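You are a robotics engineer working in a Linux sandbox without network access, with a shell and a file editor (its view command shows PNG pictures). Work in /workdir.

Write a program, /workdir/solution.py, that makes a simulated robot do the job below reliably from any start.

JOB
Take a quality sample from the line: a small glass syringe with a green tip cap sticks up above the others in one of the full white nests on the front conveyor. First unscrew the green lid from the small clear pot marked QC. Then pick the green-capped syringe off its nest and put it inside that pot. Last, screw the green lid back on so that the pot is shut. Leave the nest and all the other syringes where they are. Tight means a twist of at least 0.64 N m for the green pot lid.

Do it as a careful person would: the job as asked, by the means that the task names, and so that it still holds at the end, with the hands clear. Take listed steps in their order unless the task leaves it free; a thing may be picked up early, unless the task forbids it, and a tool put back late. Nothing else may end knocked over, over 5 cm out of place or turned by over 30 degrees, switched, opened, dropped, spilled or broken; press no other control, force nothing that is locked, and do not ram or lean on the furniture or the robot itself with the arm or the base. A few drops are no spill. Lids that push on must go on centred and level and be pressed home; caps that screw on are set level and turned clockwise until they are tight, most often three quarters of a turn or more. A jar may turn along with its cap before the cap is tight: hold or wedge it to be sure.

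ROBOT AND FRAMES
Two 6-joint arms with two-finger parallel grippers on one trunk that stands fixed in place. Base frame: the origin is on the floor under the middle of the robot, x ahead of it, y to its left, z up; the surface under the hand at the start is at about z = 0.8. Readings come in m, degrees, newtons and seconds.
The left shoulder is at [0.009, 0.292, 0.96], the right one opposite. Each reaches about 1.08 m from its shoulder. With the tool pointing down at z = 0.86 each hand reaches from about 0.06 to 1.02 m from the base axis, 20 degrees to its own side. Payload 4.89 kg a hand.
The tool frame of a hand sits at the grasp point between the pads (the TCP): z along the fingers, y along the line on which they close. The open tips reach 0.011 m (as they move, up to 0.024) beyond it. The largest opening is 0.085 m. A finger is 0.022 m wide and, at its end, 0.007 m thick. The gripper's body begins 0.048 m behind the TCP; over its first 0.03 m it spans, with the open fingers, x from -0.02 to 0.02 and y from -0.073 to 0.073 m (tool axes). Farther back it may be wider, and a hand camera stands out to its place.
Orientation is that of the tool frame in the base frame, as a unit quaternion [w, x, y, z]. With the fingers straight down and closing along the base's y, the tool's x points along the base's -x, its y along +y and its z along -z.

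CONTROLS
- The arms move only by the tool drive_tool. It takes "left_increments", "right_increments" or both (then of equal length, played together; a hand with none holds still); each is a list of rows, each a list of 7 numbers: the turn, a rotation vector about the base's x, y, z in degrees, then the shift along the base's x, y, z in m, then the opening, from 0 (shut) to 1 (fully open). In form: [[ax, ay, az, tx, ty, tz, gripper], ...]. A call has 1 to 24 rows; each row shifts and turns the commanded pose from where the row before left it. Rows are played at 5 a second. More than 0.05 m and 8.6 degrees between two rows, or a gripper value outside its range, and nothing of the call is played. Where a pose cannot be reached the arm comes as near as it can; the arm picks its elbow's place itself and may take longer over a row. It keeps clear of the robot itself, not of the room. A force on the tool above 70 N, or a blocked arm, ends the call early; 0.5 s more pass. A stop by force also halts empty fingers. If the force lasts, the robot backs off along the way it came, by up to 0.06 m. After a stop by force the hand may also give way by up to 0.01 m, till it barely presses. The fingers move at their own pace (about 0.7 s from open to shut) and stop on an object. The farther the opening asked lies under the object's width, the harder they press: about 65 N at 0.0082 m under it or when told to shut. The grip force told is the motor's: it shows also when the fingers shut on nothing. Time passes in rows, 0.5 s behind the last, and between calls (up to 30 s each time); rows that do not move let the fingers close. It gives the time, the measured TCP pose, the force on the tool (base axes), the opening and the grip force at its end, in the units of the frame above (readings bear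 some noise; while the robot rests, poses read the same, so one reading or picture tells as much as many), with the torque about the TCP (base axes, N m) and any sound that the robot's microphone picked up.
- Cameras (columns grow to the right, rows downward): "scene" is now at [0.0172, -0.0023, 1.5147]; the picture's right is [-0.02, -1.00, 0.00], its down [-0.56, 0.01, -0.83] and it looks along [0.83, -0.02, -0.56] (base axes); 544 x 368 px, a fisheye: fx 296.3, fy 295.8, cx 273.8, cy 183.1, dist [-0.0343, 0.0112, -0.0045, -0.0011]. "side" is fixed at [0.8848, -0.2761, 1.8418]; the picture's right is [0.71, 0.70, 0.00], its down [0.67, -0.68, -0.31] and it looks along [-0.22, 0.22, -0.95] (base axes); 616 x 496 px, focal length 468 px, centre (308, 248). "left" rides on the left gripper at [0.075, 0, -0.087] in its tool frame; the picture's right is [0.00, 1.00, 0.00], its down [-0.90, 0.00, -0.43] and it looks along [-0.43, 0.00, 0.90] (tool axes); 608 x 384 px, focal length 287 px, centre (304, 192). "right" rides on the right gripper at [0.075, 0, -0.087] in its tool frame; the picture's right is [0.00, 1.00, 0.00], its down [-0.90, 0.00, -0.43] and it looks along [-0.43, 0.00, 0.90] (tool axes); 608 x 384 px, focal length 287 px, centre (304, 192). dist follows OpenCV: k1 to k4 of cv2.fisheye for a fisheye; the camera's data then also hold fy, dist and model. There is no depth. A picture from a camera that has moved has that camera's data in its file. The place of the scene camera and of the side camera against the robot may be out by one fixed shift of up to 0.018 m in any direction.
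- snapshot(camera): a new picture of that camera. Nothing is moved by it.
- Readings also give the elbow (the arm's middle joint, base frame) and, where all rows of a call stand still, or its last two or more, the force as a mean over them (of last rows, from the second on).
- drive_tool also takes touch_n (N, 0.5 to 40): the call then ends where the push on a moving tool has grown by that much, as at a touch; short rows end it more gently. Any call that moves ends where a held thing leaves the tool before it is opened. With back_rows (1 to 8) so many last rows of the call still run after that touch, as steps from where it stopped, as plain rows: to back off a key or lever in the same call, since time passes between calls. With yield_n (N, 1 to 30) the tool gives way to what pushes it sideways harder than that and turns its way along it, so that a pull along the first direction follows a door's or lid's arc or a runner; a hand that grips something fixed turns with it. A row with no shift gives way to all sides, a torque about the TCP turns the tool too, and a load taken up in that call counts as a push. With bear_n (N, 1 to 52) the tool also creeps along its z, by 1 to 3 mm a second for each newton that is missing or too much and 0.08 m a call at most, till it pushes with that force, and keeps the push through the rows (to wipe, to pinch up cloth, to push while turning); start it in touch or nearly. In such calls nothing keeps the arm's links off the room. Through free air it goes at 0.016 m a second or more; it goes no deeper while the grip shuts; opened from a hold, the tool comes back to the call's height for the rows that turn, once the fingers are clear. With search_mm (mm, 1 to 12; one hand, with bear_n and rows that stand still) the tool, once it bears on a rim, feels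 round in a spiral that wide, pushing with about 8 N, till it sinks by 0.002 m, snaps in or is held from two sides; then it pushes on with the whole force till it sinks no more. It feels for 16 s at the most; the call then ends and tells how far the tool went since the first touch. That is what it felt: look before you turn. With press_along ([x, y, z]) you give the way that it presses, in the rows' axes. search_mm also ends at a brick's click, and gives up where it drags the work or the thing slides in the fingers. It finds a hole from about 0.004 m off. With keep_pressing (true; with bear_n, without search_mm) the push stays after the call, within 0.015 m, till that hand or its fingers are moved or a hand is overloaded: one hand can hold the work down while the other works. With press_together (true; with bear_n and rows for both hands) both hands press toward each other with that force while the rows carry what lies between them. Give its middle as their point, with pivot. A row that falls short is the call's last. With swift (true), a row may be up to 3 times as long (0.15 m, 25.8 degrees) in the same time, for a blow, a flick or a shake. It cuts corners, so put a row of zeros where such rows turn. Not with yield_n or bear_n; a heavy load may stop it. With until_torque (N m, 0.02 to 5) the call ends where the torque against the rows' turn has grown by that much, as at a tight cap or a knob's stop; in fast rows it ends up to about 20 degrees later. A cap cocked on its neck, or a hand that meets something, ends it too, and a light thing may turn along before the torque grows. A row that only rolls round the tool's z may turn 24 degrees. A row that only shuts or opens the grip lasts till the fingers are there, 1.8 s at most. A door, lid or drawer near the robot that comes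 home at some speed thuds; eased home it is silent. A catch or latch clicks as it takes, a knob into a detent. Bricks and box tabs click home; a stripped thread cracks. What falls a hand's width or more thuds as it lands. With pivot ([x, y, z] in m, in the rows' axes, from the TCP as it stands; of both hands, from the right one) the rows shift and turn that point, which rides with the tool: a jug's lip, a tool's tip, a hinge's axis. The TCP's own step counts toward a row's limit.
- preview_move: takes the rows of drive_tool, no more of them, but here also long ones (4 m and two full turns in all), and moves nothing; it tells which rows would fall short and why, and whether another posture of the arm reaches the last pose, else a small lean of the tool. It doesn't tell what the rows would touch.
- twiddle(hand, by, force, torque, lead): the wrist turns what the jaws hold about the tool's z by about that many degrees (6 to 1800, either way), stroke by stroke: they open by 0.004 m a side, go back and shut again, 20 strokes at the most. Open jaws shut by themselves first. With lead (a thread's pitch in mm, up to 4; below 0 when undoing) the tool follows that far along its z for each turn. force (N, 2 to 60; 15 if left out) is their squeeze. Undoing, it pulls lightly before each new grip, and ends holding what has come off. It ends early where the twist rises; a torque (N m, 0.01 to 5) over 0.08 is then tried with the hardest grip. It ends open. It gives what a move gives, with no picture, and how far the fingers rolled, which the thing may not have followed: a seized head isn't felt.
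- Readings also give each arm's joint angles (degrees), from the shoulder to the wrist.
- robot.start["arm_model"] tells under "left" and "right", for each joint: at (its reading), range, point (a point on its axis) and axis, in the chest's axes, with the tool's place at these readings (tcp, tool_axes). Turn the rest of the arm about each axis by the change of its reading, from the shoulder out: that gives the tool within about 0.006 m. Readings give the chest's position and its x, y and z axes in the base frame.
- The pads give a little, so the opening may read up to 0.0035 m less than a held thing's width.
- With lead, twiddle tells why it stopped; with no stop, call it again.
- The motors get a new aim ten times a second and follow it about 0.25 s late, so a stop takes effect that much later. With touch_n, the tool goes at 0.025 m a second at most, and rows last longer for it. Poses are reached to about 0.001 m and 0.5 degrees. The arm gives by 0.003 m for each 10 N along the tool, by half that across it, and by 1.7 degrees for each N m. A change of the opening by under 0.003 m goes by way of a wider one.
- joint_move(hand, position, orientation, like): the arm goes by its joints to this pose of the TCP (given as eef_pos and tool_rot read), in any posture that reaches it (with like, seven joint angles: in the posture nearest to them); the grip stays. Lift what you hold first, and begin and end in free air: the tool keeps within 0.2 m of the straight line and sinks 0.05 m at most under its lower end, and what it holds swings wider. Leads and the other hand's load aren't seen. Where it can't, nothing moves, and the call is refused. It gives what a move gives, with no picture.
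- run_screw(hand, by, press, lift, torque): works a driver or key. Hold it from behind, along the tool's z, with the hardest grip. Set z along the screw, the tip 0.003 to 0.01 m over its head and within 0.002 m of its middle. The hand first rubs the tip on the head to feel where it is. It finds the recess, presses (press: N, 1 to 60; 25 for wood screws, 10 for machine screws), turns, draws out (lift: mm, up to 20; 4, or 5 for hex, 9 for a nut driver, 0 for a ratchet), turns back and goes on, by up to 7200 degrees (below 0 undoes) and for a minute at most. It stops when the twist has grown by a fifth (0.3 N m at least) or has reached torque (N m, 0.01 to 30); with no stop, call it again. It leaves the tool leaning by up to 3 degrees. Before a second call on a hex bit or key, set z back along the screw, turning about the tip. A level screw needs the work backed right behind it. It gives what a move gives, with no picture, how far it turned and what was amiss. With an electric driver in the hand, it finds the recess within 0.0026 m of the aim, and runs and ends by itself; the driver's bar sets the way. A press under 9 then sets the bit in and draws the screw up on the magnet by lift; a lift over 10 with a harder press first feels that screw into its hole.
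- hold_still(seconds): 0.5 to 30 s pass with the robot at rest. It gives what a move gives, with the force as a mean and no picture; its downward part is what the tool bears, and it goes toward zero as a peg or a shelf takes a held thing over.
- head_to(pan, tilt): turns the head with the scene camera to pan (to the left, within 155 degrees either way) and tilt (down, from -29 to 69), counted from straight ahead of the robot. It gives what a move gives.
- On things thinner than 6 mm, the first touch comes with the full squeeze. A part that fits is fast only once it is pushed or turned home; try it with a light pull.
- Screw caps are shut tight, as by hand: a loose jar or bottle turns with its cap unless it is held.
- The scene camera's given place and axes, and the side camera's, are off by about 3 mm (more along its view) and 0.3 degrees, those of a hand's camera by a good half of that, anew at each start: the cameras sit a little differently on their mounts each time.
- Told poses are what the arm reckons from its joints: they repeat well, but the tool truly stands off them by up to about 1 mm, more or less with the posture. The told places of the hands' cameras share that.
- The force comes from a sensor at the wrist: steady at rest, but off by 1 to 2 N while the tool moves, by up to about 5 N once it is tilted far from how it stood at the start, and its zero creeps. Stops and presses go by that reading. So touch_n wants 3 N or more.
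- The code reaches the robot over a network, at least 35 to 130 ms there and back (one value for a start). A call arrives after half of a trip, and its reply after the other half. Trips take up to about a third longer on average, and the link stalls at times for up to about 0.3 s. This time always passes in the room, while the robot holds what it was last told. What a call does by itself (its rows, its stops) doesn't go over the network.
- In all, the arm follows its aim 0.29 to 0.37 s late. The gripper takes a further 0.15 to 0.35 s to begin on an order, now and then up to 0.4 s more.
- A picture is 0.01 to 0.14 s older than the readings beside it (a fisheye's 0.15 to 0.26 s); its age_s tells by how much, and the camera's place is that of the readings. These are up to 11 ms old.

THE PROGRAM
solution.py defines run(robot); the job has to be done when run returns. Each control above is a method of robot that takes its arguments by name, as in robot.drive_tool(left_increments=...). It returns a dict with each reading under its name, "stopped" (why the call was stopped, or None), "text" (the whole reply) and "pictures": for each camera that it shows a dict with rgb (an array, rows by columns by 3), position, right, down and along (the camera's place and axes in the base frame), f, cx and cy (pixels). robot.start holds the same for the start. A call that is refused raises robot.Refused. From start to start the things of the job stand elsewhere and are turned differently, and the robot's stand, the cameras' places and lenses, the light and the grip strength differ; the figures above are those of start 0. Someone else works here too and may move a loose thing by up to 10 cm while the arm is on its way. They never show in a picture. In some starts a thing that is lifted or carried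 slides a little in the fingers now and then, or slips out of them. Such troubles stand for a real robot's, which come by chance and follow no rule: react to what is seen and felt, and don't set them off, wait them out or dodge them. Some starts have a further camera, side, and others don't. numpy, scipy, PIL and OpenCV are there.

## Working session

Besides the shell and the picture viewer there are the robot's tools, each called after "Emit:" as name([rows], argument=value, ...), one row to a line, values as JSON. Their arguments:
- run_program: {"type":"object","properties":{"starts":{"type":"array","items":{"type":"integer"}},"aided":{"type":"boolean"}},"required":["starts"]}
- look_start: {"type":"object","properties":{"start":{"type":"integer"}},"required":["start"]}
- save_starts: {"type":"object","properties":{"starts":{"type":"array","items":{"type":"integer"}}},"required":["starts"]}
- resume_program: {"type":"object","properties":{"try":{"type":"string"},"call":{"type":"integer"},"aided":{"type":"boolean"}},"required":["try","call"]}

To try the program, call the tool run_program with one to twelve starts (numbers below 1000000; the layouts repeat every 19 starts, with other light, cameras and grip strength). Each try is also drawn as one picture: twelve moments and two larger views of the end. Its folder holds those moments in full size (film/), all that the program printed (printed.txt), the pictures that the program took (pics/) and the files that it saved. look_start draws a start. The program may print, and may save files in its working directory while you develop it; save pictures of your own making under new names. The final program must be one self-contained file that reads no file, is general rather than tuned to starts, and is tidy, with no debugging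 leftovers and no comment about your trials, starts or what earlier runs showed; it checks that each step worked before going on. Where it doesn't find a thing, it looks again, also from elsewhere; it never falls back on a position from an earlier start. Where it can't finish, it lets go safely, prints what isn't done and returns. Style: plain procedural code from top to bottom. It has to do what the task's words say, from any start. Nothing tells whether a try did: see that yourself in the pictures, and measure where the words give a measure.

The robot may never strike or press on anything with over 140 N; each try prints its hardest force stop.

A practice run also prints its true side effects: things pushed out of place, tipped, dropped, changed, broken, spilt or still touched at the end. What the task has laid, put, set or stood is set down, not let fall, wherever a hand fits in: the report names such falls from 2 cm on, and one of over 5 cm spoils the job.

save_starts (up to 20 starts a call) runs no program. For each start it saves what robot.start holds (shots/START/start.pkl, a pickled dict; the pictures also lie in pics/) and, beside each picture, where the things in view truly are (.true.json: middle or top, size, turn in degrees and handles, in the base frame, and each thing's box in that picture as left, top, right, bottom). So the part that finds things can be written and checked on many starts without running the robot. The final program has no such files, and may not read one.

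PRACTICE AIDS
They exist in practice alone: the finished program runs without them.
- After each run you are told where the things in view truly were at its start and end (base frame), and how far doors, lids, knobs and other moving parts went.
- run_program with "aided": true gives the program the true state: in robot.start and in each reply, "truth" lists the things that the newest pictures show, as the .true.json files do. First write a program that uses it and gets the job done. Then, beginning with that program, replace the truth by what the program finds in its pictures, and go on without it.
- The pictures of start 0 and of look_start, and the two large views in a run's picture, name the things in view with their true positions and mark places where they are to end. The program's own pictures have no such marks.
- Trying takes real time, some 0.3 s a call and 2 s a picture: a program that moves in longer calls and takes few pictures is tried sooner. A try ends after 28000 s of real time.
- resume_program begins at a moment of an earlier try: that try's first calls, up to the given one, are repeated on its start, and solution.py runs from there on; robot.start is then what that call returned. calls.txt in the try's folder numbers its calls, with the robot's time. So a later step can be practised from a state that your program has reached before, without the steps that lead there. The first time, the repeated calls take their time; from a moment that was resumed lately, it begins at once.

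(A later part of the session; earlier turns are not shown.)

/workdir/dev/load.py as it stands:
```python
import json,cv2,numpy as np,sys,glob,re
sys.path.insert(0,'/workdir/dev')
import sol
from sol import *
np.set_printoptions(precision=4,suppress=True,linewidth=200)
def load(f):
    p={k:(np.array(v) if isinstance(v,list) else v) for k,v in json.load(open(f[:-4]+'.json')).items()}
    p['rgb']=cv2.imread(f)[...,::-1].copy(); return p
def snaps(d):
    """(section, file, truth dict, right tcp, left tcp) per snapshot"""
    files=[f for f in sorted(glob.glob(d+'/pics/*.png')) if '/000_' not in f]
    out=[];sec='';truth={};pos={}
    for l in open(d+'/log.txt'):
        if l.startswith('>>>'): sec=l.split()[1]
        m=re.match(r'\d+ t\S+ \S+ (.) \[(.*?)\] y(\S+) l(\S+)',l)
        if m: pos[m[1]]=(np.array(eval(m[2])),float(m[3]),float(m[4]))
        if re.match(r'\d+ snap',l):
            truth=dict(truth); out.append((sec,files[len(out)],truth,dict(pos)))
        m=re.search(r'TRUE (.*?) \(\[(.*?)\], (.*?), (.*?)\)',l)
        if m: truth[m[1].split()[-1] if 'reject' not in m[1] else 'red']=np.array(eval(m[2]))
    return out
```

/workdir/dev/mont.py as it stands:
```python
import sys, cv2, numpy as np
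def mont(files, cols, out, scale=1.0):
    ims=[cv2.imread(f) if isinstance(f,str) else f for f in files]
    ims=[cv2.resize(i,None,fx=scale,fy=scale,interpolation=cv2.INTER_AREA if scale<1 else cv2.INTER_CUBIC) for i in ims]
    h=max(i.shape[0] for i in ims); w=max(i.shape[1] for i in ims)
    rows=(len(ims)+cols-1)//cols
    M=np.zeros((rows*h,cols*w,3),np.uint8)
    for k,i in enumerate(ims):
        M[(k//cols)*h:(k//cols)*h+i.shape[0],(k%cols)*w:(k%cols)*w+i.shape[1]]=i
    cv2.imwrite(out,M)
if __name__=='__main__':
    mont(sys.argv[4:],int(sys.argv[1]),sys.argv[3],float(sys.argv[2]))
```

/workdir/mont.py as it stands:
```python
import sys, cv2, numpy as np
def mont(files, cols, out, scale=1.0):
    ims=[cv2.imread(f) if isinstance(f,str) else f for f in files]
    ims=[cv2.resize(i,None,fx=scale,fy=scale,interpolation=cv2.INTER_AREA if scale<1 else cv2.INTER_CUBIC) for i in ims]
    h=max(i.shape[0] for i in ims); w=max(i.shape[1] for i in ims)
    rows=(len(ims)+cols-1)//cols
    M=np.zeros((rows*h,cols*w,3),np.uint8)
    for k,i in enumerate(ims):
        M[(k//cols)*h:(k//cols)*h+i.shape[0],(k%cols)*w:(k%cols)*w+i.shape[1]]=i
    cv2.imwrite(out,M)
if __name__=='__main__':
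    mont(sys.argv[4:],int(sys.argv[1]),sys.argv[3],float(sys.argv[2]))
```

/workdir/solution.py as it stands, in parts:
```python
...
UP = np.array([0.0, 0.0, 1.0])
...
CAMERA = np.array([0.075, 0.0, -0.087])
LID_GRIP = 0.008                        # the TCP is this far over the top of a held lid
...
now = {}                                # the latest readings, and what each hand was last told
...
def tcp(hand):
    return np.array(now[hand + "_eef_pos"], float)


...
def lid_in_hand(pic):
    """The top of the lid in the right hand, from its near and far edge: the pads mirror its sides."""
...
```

Emit:
run_program(starts=[212,213,214,215,216,217,218])

```text
start 212: the program ran to its end; ended at 255 s after 146 calls; force stops 0; side effects: none; picture: runs/022_start212/film.png
truly, at the start (base frame, m): quality sample pot middle [0.59, -0.109, 0.841], turned -90.0 degrees; green capped syringe middle [0.926, -0.085, 0.948], turned -90.0 degrees; front right syringe nest middle [0.976, -0.085, 0.906], turned -90.0 degrees; green pot lid middle [0.59, -0.109, 0.879], turned -90.0 degrees; red pot lid middle [0.715, -0.239, 0.879], turned -90.0 degrees; steel tray middle [0.722, -0.039, 0.809], turned -88.0 degrees; reject pot middle [0.715, -0.239, 0.841], turned -90.0 degrees; syringe middle [0.883, 0.164, 0.884], turned -90.0 degrees; red emergency stop button middle [0.557, -0.545, 0.907], slid to 0.0 (shut 0.0, open 0.007); syringe middle [0.883, 0.199, 0.884], turned -90.0 degrees; syringe middle [0.893, 0.147, 0.884], turned -90.0 degrees; syringe middle [0.893, 0.181, 0.884], turned -90.0 degrees; syringe middle [0.883, 0.233, 0.884], turned -90.0 degrees; syringe middle [0.883, -0.008, 0.884], turned -90.0 degrees; row lifter switch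 middle [0.462, -0.545, 0.888], turned to 45.0 degrees (shut -45.0, open 45.0); syringe middle [0.903, 0.164, 0.884], turned -90.0 degrees
truly, at the end (base frame, m): quality sample pot middle [0.588, -0.11, 0.841], turned -92.0 degrees; green capped syringe middle [0.588, -0.109, 0.835], turned 27.0 degrees; front right syringe nest middle [0.976, -0.085, 0.906], turned -90.0 degrees; green pot lid middle [0.588, -0.11, 0.879], turned 6.0 degrees; steel tray middle [0.722, -0.039, 0.809], turned -88.0 degrees; red pot lid middle [0.715, -0.239, 0.879], turned -90.0 degrees; reject pot middle [0.715, -0.239, 0.841], turned -90.0 degrees; syringe middle [0.883, -0.042, 0.884], turned -90.0 degrees; syringe middle [0.883, -0.008, 0.884], turned -90.0 degrees; syringe middle [0.883, -0.077, 0.884], turned -90.0 degrees; syringe middle [0.883, -0.111, 0.884], turned -90.0 degrees; syringe middle [0.893, -0.025, 0.884], turned -90.0 degrees; syringe middle [0.893, -0.059, 0.884], turned -90.0 degrees; syringe middle [0.893, -0.094, 0.884], turned -90.0 degrees; syringe middle [0.883, -0.145, 0.884], turned -90.0 degrees; syringe middle [0.903, -0.042, 0.884], turned -90.0 degrees
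truly, parts that move: red emergency stop button slides from 0 (shut) to 7 (open) mm: 0 at the start, 0 to 0 on the way, 0 at the end; row lifter switch turns from -45 (shut) to 45 (open) degrees: 45 at the start, 45 to 45 on the way, 45 at the end; blue reset button slides from 0 (shut) to 4 (open) mm: -0 at the start, -0 to -0 on the way, -0 at the end; nest stops switch turns from -45 (shut) to 45 (open) degrees: -45 at the start, -45 to -45 on the way, -45 at the end
The syringe is in the QC pot and the lid is screwed on with 1.02 N m.

start 213: the program ran to its end; ended at 275 s after 152 calls; force stops 0; side effects: none; picture: runs/022_start213/film.png
truly, at the start (base frame, m): quality sample pot middle [0.54, -0.035, 0.841], turned -90.0 degrees; green capped syringe middle [0.876, -0.085, 0.948], turned -90.0 degrees; front right syringe nest middle [0.926, -0.085, 0.906], turned -90.0 degrees; red pot lid middle [0.665, -0.165, 0.879], turned -90.0 degrees; green pot lid middle [0.54, -0.035, 0.879], turned -90.0 degrees; reject pot middle [0.665, -0.165, 0.841], turned -90.0 degrees; red emergency stop button middle [0.507, -0.545, 0.907], slid to 0.0 (shut 0.0, open 0.007); syringe middle [0.833, -0.145, 0.884], turned -90.0 degrees; syringe middle [0.843, -0.163, 0.884], turned -90.0 degrees; syringe middle [0.833, -0.111, 0.884], turned -90.0 degrees; syringe middle [0.843, -0.128, 0.884], turned -90.0 degrees; syringe middle [0.853, -0.145, 0.884], turned -90.0 degrees; syringe middle [0.833, -0.077, 0.884], turned -90.0 degrees; row lifter switch middle [0.412, -0.545, 0.888], turned to 45.0 degrees (shut -45.0, open 45.0); syringe middle [0.843, -0.094, 0.884], turned -90.0 degrees; syringe middle [0.863, -0.163, 0.884],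 turned -90.0 degrees
truly, at the end (base frame, m): quality sample pot middle [0.541, -0.035, 0.841], turned -91.0 degrees; green capped syringe middle [0.54, -0.034, 0.835], turned 26.0 degrees; front right syringe nest middle [0.926, -0.085, 0.906], turned -90.0 degrees; green pot lid middle [0.541, -0.035, 0.879], turned 6.0 degrees; steel tray middle [0.672, 0.035, 0.809], turned -88.0 degrees; red pot lid middle [0.665, -0.165, 0.879], turned -90.0 degrees; reject pot middle [0.665, -0.165, 0.841], turned -90.0 degrees; syringe middle [0.833, -0.008, 0.884], turned -90.0 degrees; syringe middle [0.833, -0.042, 0.884], turned -90.0 degrees; syringe middle [0.843, -0.025, 0.884], turned -90.0 degrees; syringe middle [0.833, -0.077, 0.884], turned -90.0 degrees; syringe middle [0.853, -0.008, 0.884], turned -90.0 degrees; syringe middle [0.833, 0.164, 0.884], turned -90.0 degrees; syringe middle [0.843, -0.059, 0.884], turned -90.0 degrees; syringe middle [0.833, -0.111, 0.884], turned -90.0 degrees; syringe middle [0.843, 0.147, 0.884], turned -90.0 degrees
truly, parts that move: red emergency stop button slides from 0 (shut) to 7 (open) mm: 0 at the start, 0 to 0 on the way, 0 at the end; row lifter switch turns from -45 (shut) to 45 (open) degrees: 45 at the start, 45 to 45 on the way, 45 at the end; blue reset button slides from 0 (shut) to 4 (open) mm: -0 at the start, -0 to -0 on the way, -0 at the end; nest stops switch turns from -45 (shut) to 45 (open) degrees: -45 at the start, -45 to -45 on the way, -45 at the end
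The syringe is in the QC pot and the lid is screwed on with 1.05 N m.

start 214: the program ran to its end; ended at 239 s after 139 calls; force stops 0; side effects: none; picture: runs/022_start214/film.png
truly, at the start (base frame, m): quality sample pot middle [0.59, -0.062, 0.841], turned -90.0 degrees; green capped syringe middle [0.926, -0.035, 0.948], turned -90.0 degrees; front right syringe nest middle [0.976, -0.035, 0.906], turned -90.0 degrees; green pot lid middle [0.59, -0.062, 0.879], turned -90.0 degrees; red pot lid middle [0.715, -0.192, 0.879], turned -90.0 degrees; red emergency stop button middle [0.557, -0.495, 0.907], slid to 0.0 (shut 0.0, open 0.007); row lifter switch middle [0.462, -0.495, 0.888], turned to 45.0 degrees (shut -45.0, open 45.0); reject pot middle [0.715, -0.192, 0.841], turned -90.0 degrees; steel tray middle [0.722, 0.008, 0.809], turned -88.0 degrees; syringe middle [0.883, 0.214, 0.884], turned -90.0 degrees; syringe middle [0.893, 0.197, 0.884], turned -90.0 degrees; syringe middle [0.883, 0.249, 0.884], turned -90.0 degrees; syringe middle [0.883, 0.042, 0.884], turned -90.0 degrees; nest stops switch middle [0.462, -0.585, 0.888], turned to -45.0 degrees (shut -45.0, open 45.0); syringe middle [0.893, 0.231, 0.884], turned -90.0 degrees; blue reset button middle [0.555, -0.585, 0.885], slid to -0.0 (shut 0.0, open 0.004)
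truly, at the end (base frame, m): quality sample pot middle [0.591, -0.062, 0.841], turned -91.0 degrees; green capped syringe middle [0.59, -0.061, 0.835], turned 26.0 degrees; front right syringe nest middle [0.976, -0.035, 0.906], turned -90.0 degrees; green pot lid middle [0.591, -0.062, 0.879], turned -82.0 degrees; steel tray middle [0.722, 0.008, 0.809], turned -88.0 degrees; red pot lid middle [0.715, -0.192, 0.879], turned -90.0 degrees; reject pot middle [0.715, -0.192, 0.841], turned -90.0 degrees; syringe middle [0.883, 0.008, 0.884], turned -90.0 degrees; syringe middle [0.883, 0.042, 0.884], turned -90.0 degrees; syringe middle [0.883, -0.027, 0.884], turned -90.0 degrees; syringe middle [0.883, -0.061, 0.884], turned -90.0 degrees; syringe middle [0.893, 0.025, 0.884], turned -90.0 degrees; syringe middle [0.893, -0.009, 0.884], turned -90.0 degrees; syringe middle [0.893, -0.044, 0.884], turned -90.0 degrees; syringe middle [0.883, -0.095, 0.884], turned -90.0 degrees; syringe middle [0.903, 0.008, 0.884], turned -90.0 degrees
truly, parts that move: red emergency stop button slides from 0 (shut) to 7 (open) mm: 0 at the start, 0 to 0 on the way, 0 at the end; row lifter switch turns from -45 (shut) to 45 (open) degrees: 45 at the start, 45 to 45 on the way, 45 at the end; nest stops switch turns from -45 (shut) to 45 (open) degrees: -45 at the start, -45 to -45 on the way, -45 at the end; blue reset button slides from 0 (shut) to 4 (open) mm: -0 at the start, -0 to -0 on the way, -0 at the end; white lamp test button slides from 0 (shut) to 4 (open) mm: -0 at the start, -0 to -0 on the way, -0 at the end; front belt switch turns from -50 (shut) to 50 (open) degrees: 0 at the start, 0 to 0 on the way, 0 at the end
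The syringe is in the QC pot and the lid is screwed on with 1.01 N m.

start 215: the program ran to its end; ended at 257 s after 134 calls; force stops 0; side effects: none; picture: runs/022_start215/film.png
truly, at the start (base frame, m): quality sample pot middle [0.498, 0.05, 0.841], turned -90.0 degrees; green capped syringe middle [0.976, -0.085, 0.948], turned -90.0 degrees; front right syringe nest middle [1.026, -0.085, 0.906], turned -90.0 degrees; red pot lid middle [0.623, -0.08, 0.879], turned -90.0 degrees; green pot lid middle [0.498, 0.05, 0.879], turned -90.0 degrees; reject pot middle [0.623, -0.08, 0.841], turned -90.0 degrees; row lifter switch middle [0.512, -0.545, 0.888], turned to 45.0 degrees (shut -45.0, open 45.0); red emergency stop button middle [0.607, -0.545, 0.907], slid to 0.0 (shut 0.0, open 0.007); steel tray middle [0.63, 0.12, 0.809], turned -88.0 degrees
truly, at the end (base frame, m): quality sample pot middle [0.497, 0.049, 0.841], turned -92.0 degrees; green capped syringe middle [0.495, 0.048, 0.835], turned 15.0 degrees; front right syringe nest middle [1.026, -0.085, 0.906], turned -90.0 degrees; green pot lid middle [0.497, 0.049, 0.879], turned 40.0 degrees; steel tray middle [0.63, 0.12, 0.809], turned -88.0 degrees; red pot lid middle [0.623, -0.08, 0.879], turned -90.0 degrees; reject pot middle [0.623, -0.08, 0.841], turned -90.0 degrees; blue sample rack middle [0.775, 0.37, 0.817], turned -90.0 degrees
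truly, parts that move: row lifter switch turns from -45 (shut) to 45 (open) degrees: 45 at the start, 45 to 45 on the way, 45 at the end; red emergency stop button slides from 0 (shut) to 7 (open) mm: 0 at the start, 0 to 0 on the way, 0 at the end; nest stops switch turns from -45 (shut) to 45 (open) degrees: -45 at the start, -45 to -45 on the way, -45 at the end; blue reset button slides from 0 (shut) to 4 (open) mm: -0 at the start, -0 to -0 on the way, -0 at the end; right cupboard door turns from 0 (shut) to 100 (open) degrees: 0 at the start, 0 to 0 on the way, 0 at the end
The syringe is in the QC pot and the lid is screwed on with 1.04 N m.

start 216: the program ran to its end; ended at 257 s after 140 calls; force stops 0; side effects: none; picture: runs/022_start216/film.png
truly, at the start (base frame, m): quality sample pot middle [0.54, 0.035, 0.841], turned -90.0 degrees; green capped syringe middle [0.876, -0.035, 0.948], turned -90.0 degrees; front right syringe nest middle [0.926, -0.035, 0.906], turned -90.0 degrees; green pot lid middle [0.54, 0.035, 0.879], turned -90.0 degrees; red pot lid middle [0.665, -0.095, 0.879], turned -90.0 degrees; reject pot middle [0.665, -0.095, 0.841], turned -90.0 degrees; steel tray middle [0.672, 0.105, 0.809], turned -88.0 degrees; syringe middle [0.833, 0.214, 0.884], turned -90.0 degrees; syringe middle [0.833, 0.249, 0.884], turned -90.0 degrees; syringe middle [0.833, 0.283, 0.884], turned -90.0 degrees; syringe middle [0.833, -0.095, 0.884], turned -90.0 degrees; grey capped syringe middle [0.885, 0.229, 0.948], turned -90.0 degrees; syringe middle [0.843, 0.232, 0.884], turned -90.0 degrees; syringe middle [0.843, 0.197, 0.884], turned -90.0 degrees; blue sample rack middle [0.675, 0.42, 0.817], turned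 -90.0 degrees; syringe middle [0.843, 0.266, 0.884], turned -90.0 degrees
truly, at the end (base frame, m): quality sample pot middle [0.541, 0.035, 0.841], turned -91.0 degrees; green capped syringe middle [0.541, 0.036, 0.834], turned 29.0 degrees; front right syringe nest middle [0.926, -0.035, 0.906], turned -90.0 degrees; green pot lid middle [0.541, 0.035, 0.879], turned 7.0 degrees; steel tray middle [0.672, 0.105, 0.809], turned -88.0 degrees; red pot lid middle [0.665, -0.095, 0.879], turned -90.0 degrees; reject pot middle [0.665, -0.095, 0.841], turned -90.0 degrees; syringe middle [0.833, 0.042, 0.884], turned -90.0 degrees; syringe middle [0.833, 0.008, 0.884], turned -90.0 degrees; syringe middle [0.833, -0.026, 0.884], turned -90.0 degrees; syringe middle [0.833, 0.214, 0.884], turned -90.0 degrees; syringe middle [0.843, 0.025, 0.884], turned -90.0 degrees; syringe middle [0.843, -0.009, 0.884], turned -90.0 degrees; syringe middle [0.843, 0.197, 0.884], turned -90.0 degrees; syringe middle [0.833, -0.061, 0.884], turned -90.0 degrees; syringe middle [0.853, 0.042, 0.884], turned -90.0 degrees
truly, parts that move: red emergency stop button slides from 0 (shut) to 7 (open) mm: 0 at the start, 0 to 0 on the way, 0 at the end; row lifter switch turns from -45 (shut) to 45 (open) degrees: 45 at the start, 45 to 45 on the way, 45 at the end; blue reset button slides from 0 (shut) to 4 (open) mm: -0 at the start, -0 to -0 on the way, -0 at the end; nest stops switch turns from -45 (shut) to 45 (open) degrees: -45 at the start, -45 to -45 on the way, -45 at the end
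The syringe is in the QC pot and the lid is screwed on with 1.04 N m.

start 217: the program ran to its end; ended at 253 s after 138 calls; force stops 0; side effects: none; picture: runs/022_start217/film.png
truly, at the start (base frame, m): quality sample pot middle [0.54, 0.071, 0.841], turned -90.0 degrees; green capped syringe middle [0.876, -0.135, 0.948], turned -90.0 degrees; front right syringe nest middle [0.926, -0.135, 0.906], turned -90.0 degrees; green pot lid middle [0.54, 0.071, 0.879], turned -90.0 degrees; red pot lid middle [0.665, -0.059, 0.879], turned -90.0 degrees; steel tray middle [0.672, 0.141, 0.809], turned -88.0 degrees; blue sample rack middle [0.675, 0.32, 0.817], turned -90.0 degrees; reject pot middle [0.665, -0.059, 0.841], turned -90.0 degrees; syringe middle [0.833, 0.217, 0.884], turned -90.0 degrees; syringe middle [0.833, 0.183, 0.884], turned -90.0 degrees; syringe middle [0.833, 0.252, 0.884], turned -90.0 degrees; syringe middle [0.833, 0.149, 0.884], turned -90.0 degrees; syringe middle [0.843, 0.2, 0.884], turned -90.0 degrees; syringe middle [0.843, 0.235, 0.884], turned -90.0 degrees; syringe middle [0.843, 0.166, 0.884], turned -90.0 degrees; syringe middle [0.833, 0.114, 0.884], turned -90.0 degrees
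truly, at the end (base frame, m): quality sample pot middle [0.541, 0.07, 0.841], turned -94.0 degrees; green capped syringe middle [0.542, 0.069, 0.831], turned 18.0 degrees; front right syringe nest middle [0.926, -0.135, 0.906], turned -90.0 degrees; green pot lid middle [0.541, 0.07, 0.879], turned 5.0 degrees; steel tray middle [0.672, 0.141, 0.809], turned -88.0 degrees; red pot lid middle [0.665, -0.059, 0.879], turned -90.0 degrees; reject pot middle [0.665, -0.059, 0.841], turned -90.0 degrees; blue sample rack middle [0.675, 0.32, 0.817], turned -90.0 degrees; syringe middle [0.833, 0.149, 0.884], turned -90.0 degrees; syringe middle [0.833, 0.114, 0.884], turned -90.0 degrees; syringe middle [0.833, 0.183, 0.884], turned -90.0 degrees; syringe middle [0.833, 0.217, 0.884], turned -90.0 degrees; syringe middle [0.843, 0.131, 0.884], turned -90.0 degrees; syringe middle [0.843, 0.166, 0.884], turned -90.0 degrees; syringe middle [0.843, 0.097, 0.884], turned -90.0 degrees; syringe middle [0.843, 0.2, 0.884], turned -90.0 degrees
truly, parts that move: red emergency stop button slides from 0 (shut) to 7 (open) mm: 0 at the start, 0 to 0 on the way, 0 at the end; row lifter switch turns from -45 (shut) to 45 (open) degrees: 45 at the start, 45 to 45 on the way, 45 at the end
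The syringe is in the QC pot and the lid is screwed on with 1.06 N m.

start 218: the program ran to its end; ended at 248 s after 140 calls; force stops 0; side effects: none; picture: runs/022_start218/film.png
truly, at the start (base frame, m): quality sample pot middle [0.59, 0.034, 0.841], turned -90.0 degrees; green capped syringe middle [0.926, -0.035, 0.948], turned -90.0 degrees; front right syringe nest middle [0.976, -0.035, 0.906], turned -90.0 degrees; green pot lid middle [0.59, 0.034, 0.879], turned -90.0 degrees; red emergency stop button middle [0.557, -0.495, 0.907], slid to 0.0 (shut 0.0, open 0.007); row lifter switch middle [0.462, -0.495, 0.888], turned to 45.0 degrees (shut -45.0, open 45.0); red pot lid middle [0.715, -0.096, 0.879], turned -90.0 degrees; blue sample rack middle [0.725, 0.42, 0.817], turned -90.0 degrees; steel tray middle [0.722, 0.104, 0.809], turned -88.0 degrees; syringe middle [0.883, 0.283, 0.884], turned -90.0 degrees; syringe middle [0.883, 0.249, 0.884], turned -90.0 degrees; syringe middle [0.883, 0.317, 0.884], turned -90.0 degrees; syringe middle [0.883, 0.214, 0.884], turned -90.0 degrees; syringe middle [0.883, 0.352, 0.884], turned -90.0 degrees; syringe middle [0.893, 0.266, 0.884], turned -90.0 degrees; syringe middle [0.893, 0.3, 0.884], turned -90.0 degrees
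truly, at the end (base frame, m): quality sample pot middle [0.588, 0.032, 0.841], turned -94.0 degrees; green capped syringe middle [0.589, 0.034, 0.835], turned 48.0 degrees; front right syringe nest middle [0.976, -0.035, 0.906], turned -90.0 degrees; green pot lid middle [0.588, 0.032, 0.879], turned 4.0 degrees; steel tray middle [0.722, 0.104, 0.809], turned -88.0 degrees; red pot lid middle [0.715, -0.096, 0.879], turned -90.0 degrees; reject pot middle [0.715, -0.096, 0.841], turned -90.0 degrees; syringe middle [0.883, 0.042, 0.884], turned -90.0 degrees; syringe middle [0.883, 0.008, 0.884], turned -90.0 degrees; syringe middle [0.883, -0.027, 0.884], turned -90.0 degrees; syringe middle [0.893, 0.025, 0.884], turned -90.0 degrees; syringe middle [0.893, -0.009, 0.884], turned -90.0 degrees; syringe middle [0.883, 0.214, 0.884], turned -90.0 degrees; syringe middle [0.883, -0.061, 0.884], turned -90.0 degrees; syringe middle [0.893, 0.197, 0.884], turned -90.0 degrees; syringe middle [0.893, -0.044, 0.884], turned -90.0 degrees
truly, parts that move: red emergency stop button slides from 0 (shut) to 7 (open) mm: 0 at the start, 0 to 0 on the way, 0 at the end; row lifter switch turns from -45 (shut) to 45 (open) degrees: 45 at the start, 45 to 45 on the way, 45 at the end; blue reset button slides from 0 (shut) to 4 (open) mm: -0 at the start, -0 to -0 on the way, -0 at the end; nest stops switch turns from -45 (shut) to 45 (open) degrees: -45 at the start, -45 to -45 on the way, -45 at the end; white lamp test button slides from 0 (shut) to 4 (open) mm: -0 at the start, -0 to -0 on the way, -0 at the end; front belt switch turns from -50 (shut) to 50 (open) degrees: 0 at the start, 0 to 0 on the way, 0 at the end
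The syringe is in the QC pot and the lid is screwed on with 1.03 N m.
```

```bash
cd /workdir && md5sum solution.py runs/021_start200/solution.py runs/022_start218/solution.py; ls runs/022_start218/film | tail -3; sed -n '100,102p' runs/022_start218/calls.txt | cut -c1-200; grep -il "thud" runs/02[12]_*/calls.txt; grep -l search_mm runs/02[12]_*/calls.txt | wc -l; cd dev && cat > e9.py <<'E'
from load import *
sys.path.insert(0,'/workdir')
import mont
T=[]
for d in sorted(glob.glob('/workdir/runs/02[12]_start*')):
    R=sorted(glob.glob(d+'/pics/*right.png'))
    pic=load(R[-1])
    M=np.c_[pic['right'],pic['down'],pic['along']]@np.linalg.inv(np.c_[[0,1,0],[-0.9026,0,-0.4305],[-0.4305,0,0.9026]])
    r=Rotation.from_matrix(M)
    now['right_tool_rot']=np.roll(r.as_quat(),1); now['right_eef_pos']=pic['position']-r.apply(CAMERA)
    h=lid_in_hand(pic)
    print(d[-3:],len(R),((h-tcp('right')+LID_GRIP*UP)*1000).round(1)[[0,2]],end=' | ')
    p=load(sorted(glob.glob(d+'/pics/*left.png'))[-1])
    T.append(np.ascontiguousarray(p['rgb'][:300,150:460,::-1]))
mont.mont(T,7,'/workdir/v/a.png',0.6)
E
python3 e9.py
```

```text
f05797d8663274342d53d8bd9ecc3510  solution.py
f05797d8663274342d53d8bd9ecc3510  runs/021_start200/solution.py
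f05797d8663274342d53d8bd9ecc3510  runs/022_start218/solution.py
09_183s.png
10_216s.png
11_248s.png
100 175.4 s drive_tool
101 177.3 s drive_tool
102 179.2 s drive_tool
0
200 15 [-0.6 -2.6] | 201 15 [0.4 0.9] | 202 15 [0.  2.3] | 203 15 [-1.9  0.1] | 204 15 [1.2 1.3] | 205 15 [3.1 3.2] | 206 15 [1.  1.4] | 207 15 [ 1.2 -0.2] | 208 15 [1.6 1.8] | 209 15 [1.6 1.2] | 210 15 [-1.2 -3.1] | 211 15 [ 0.6 -3.2] | 212 15 [-1.4 -0.1] | 213 15 [-2.2 -3. ] | 214 15 [-0.7 -0.9] | 215 15 [-0.7 -1.2] | 216 15 [-0.2 -0.3] | 217 15 [1.4 2.7] | 218 15 [ 1.9 -1.5] | 
```

View /workdir/v/a.png

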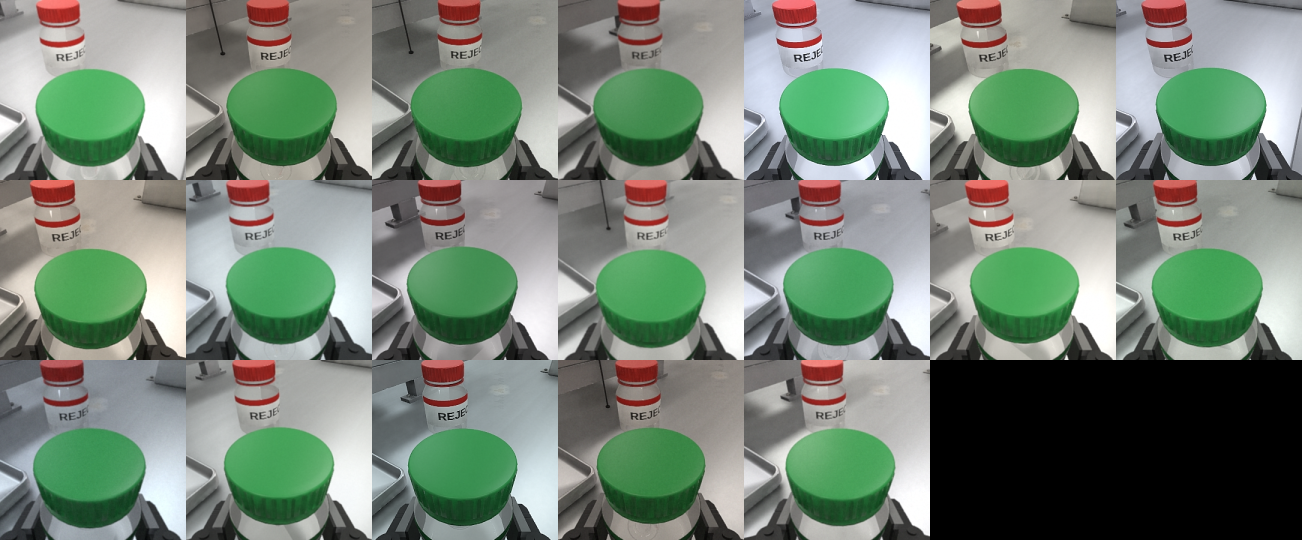

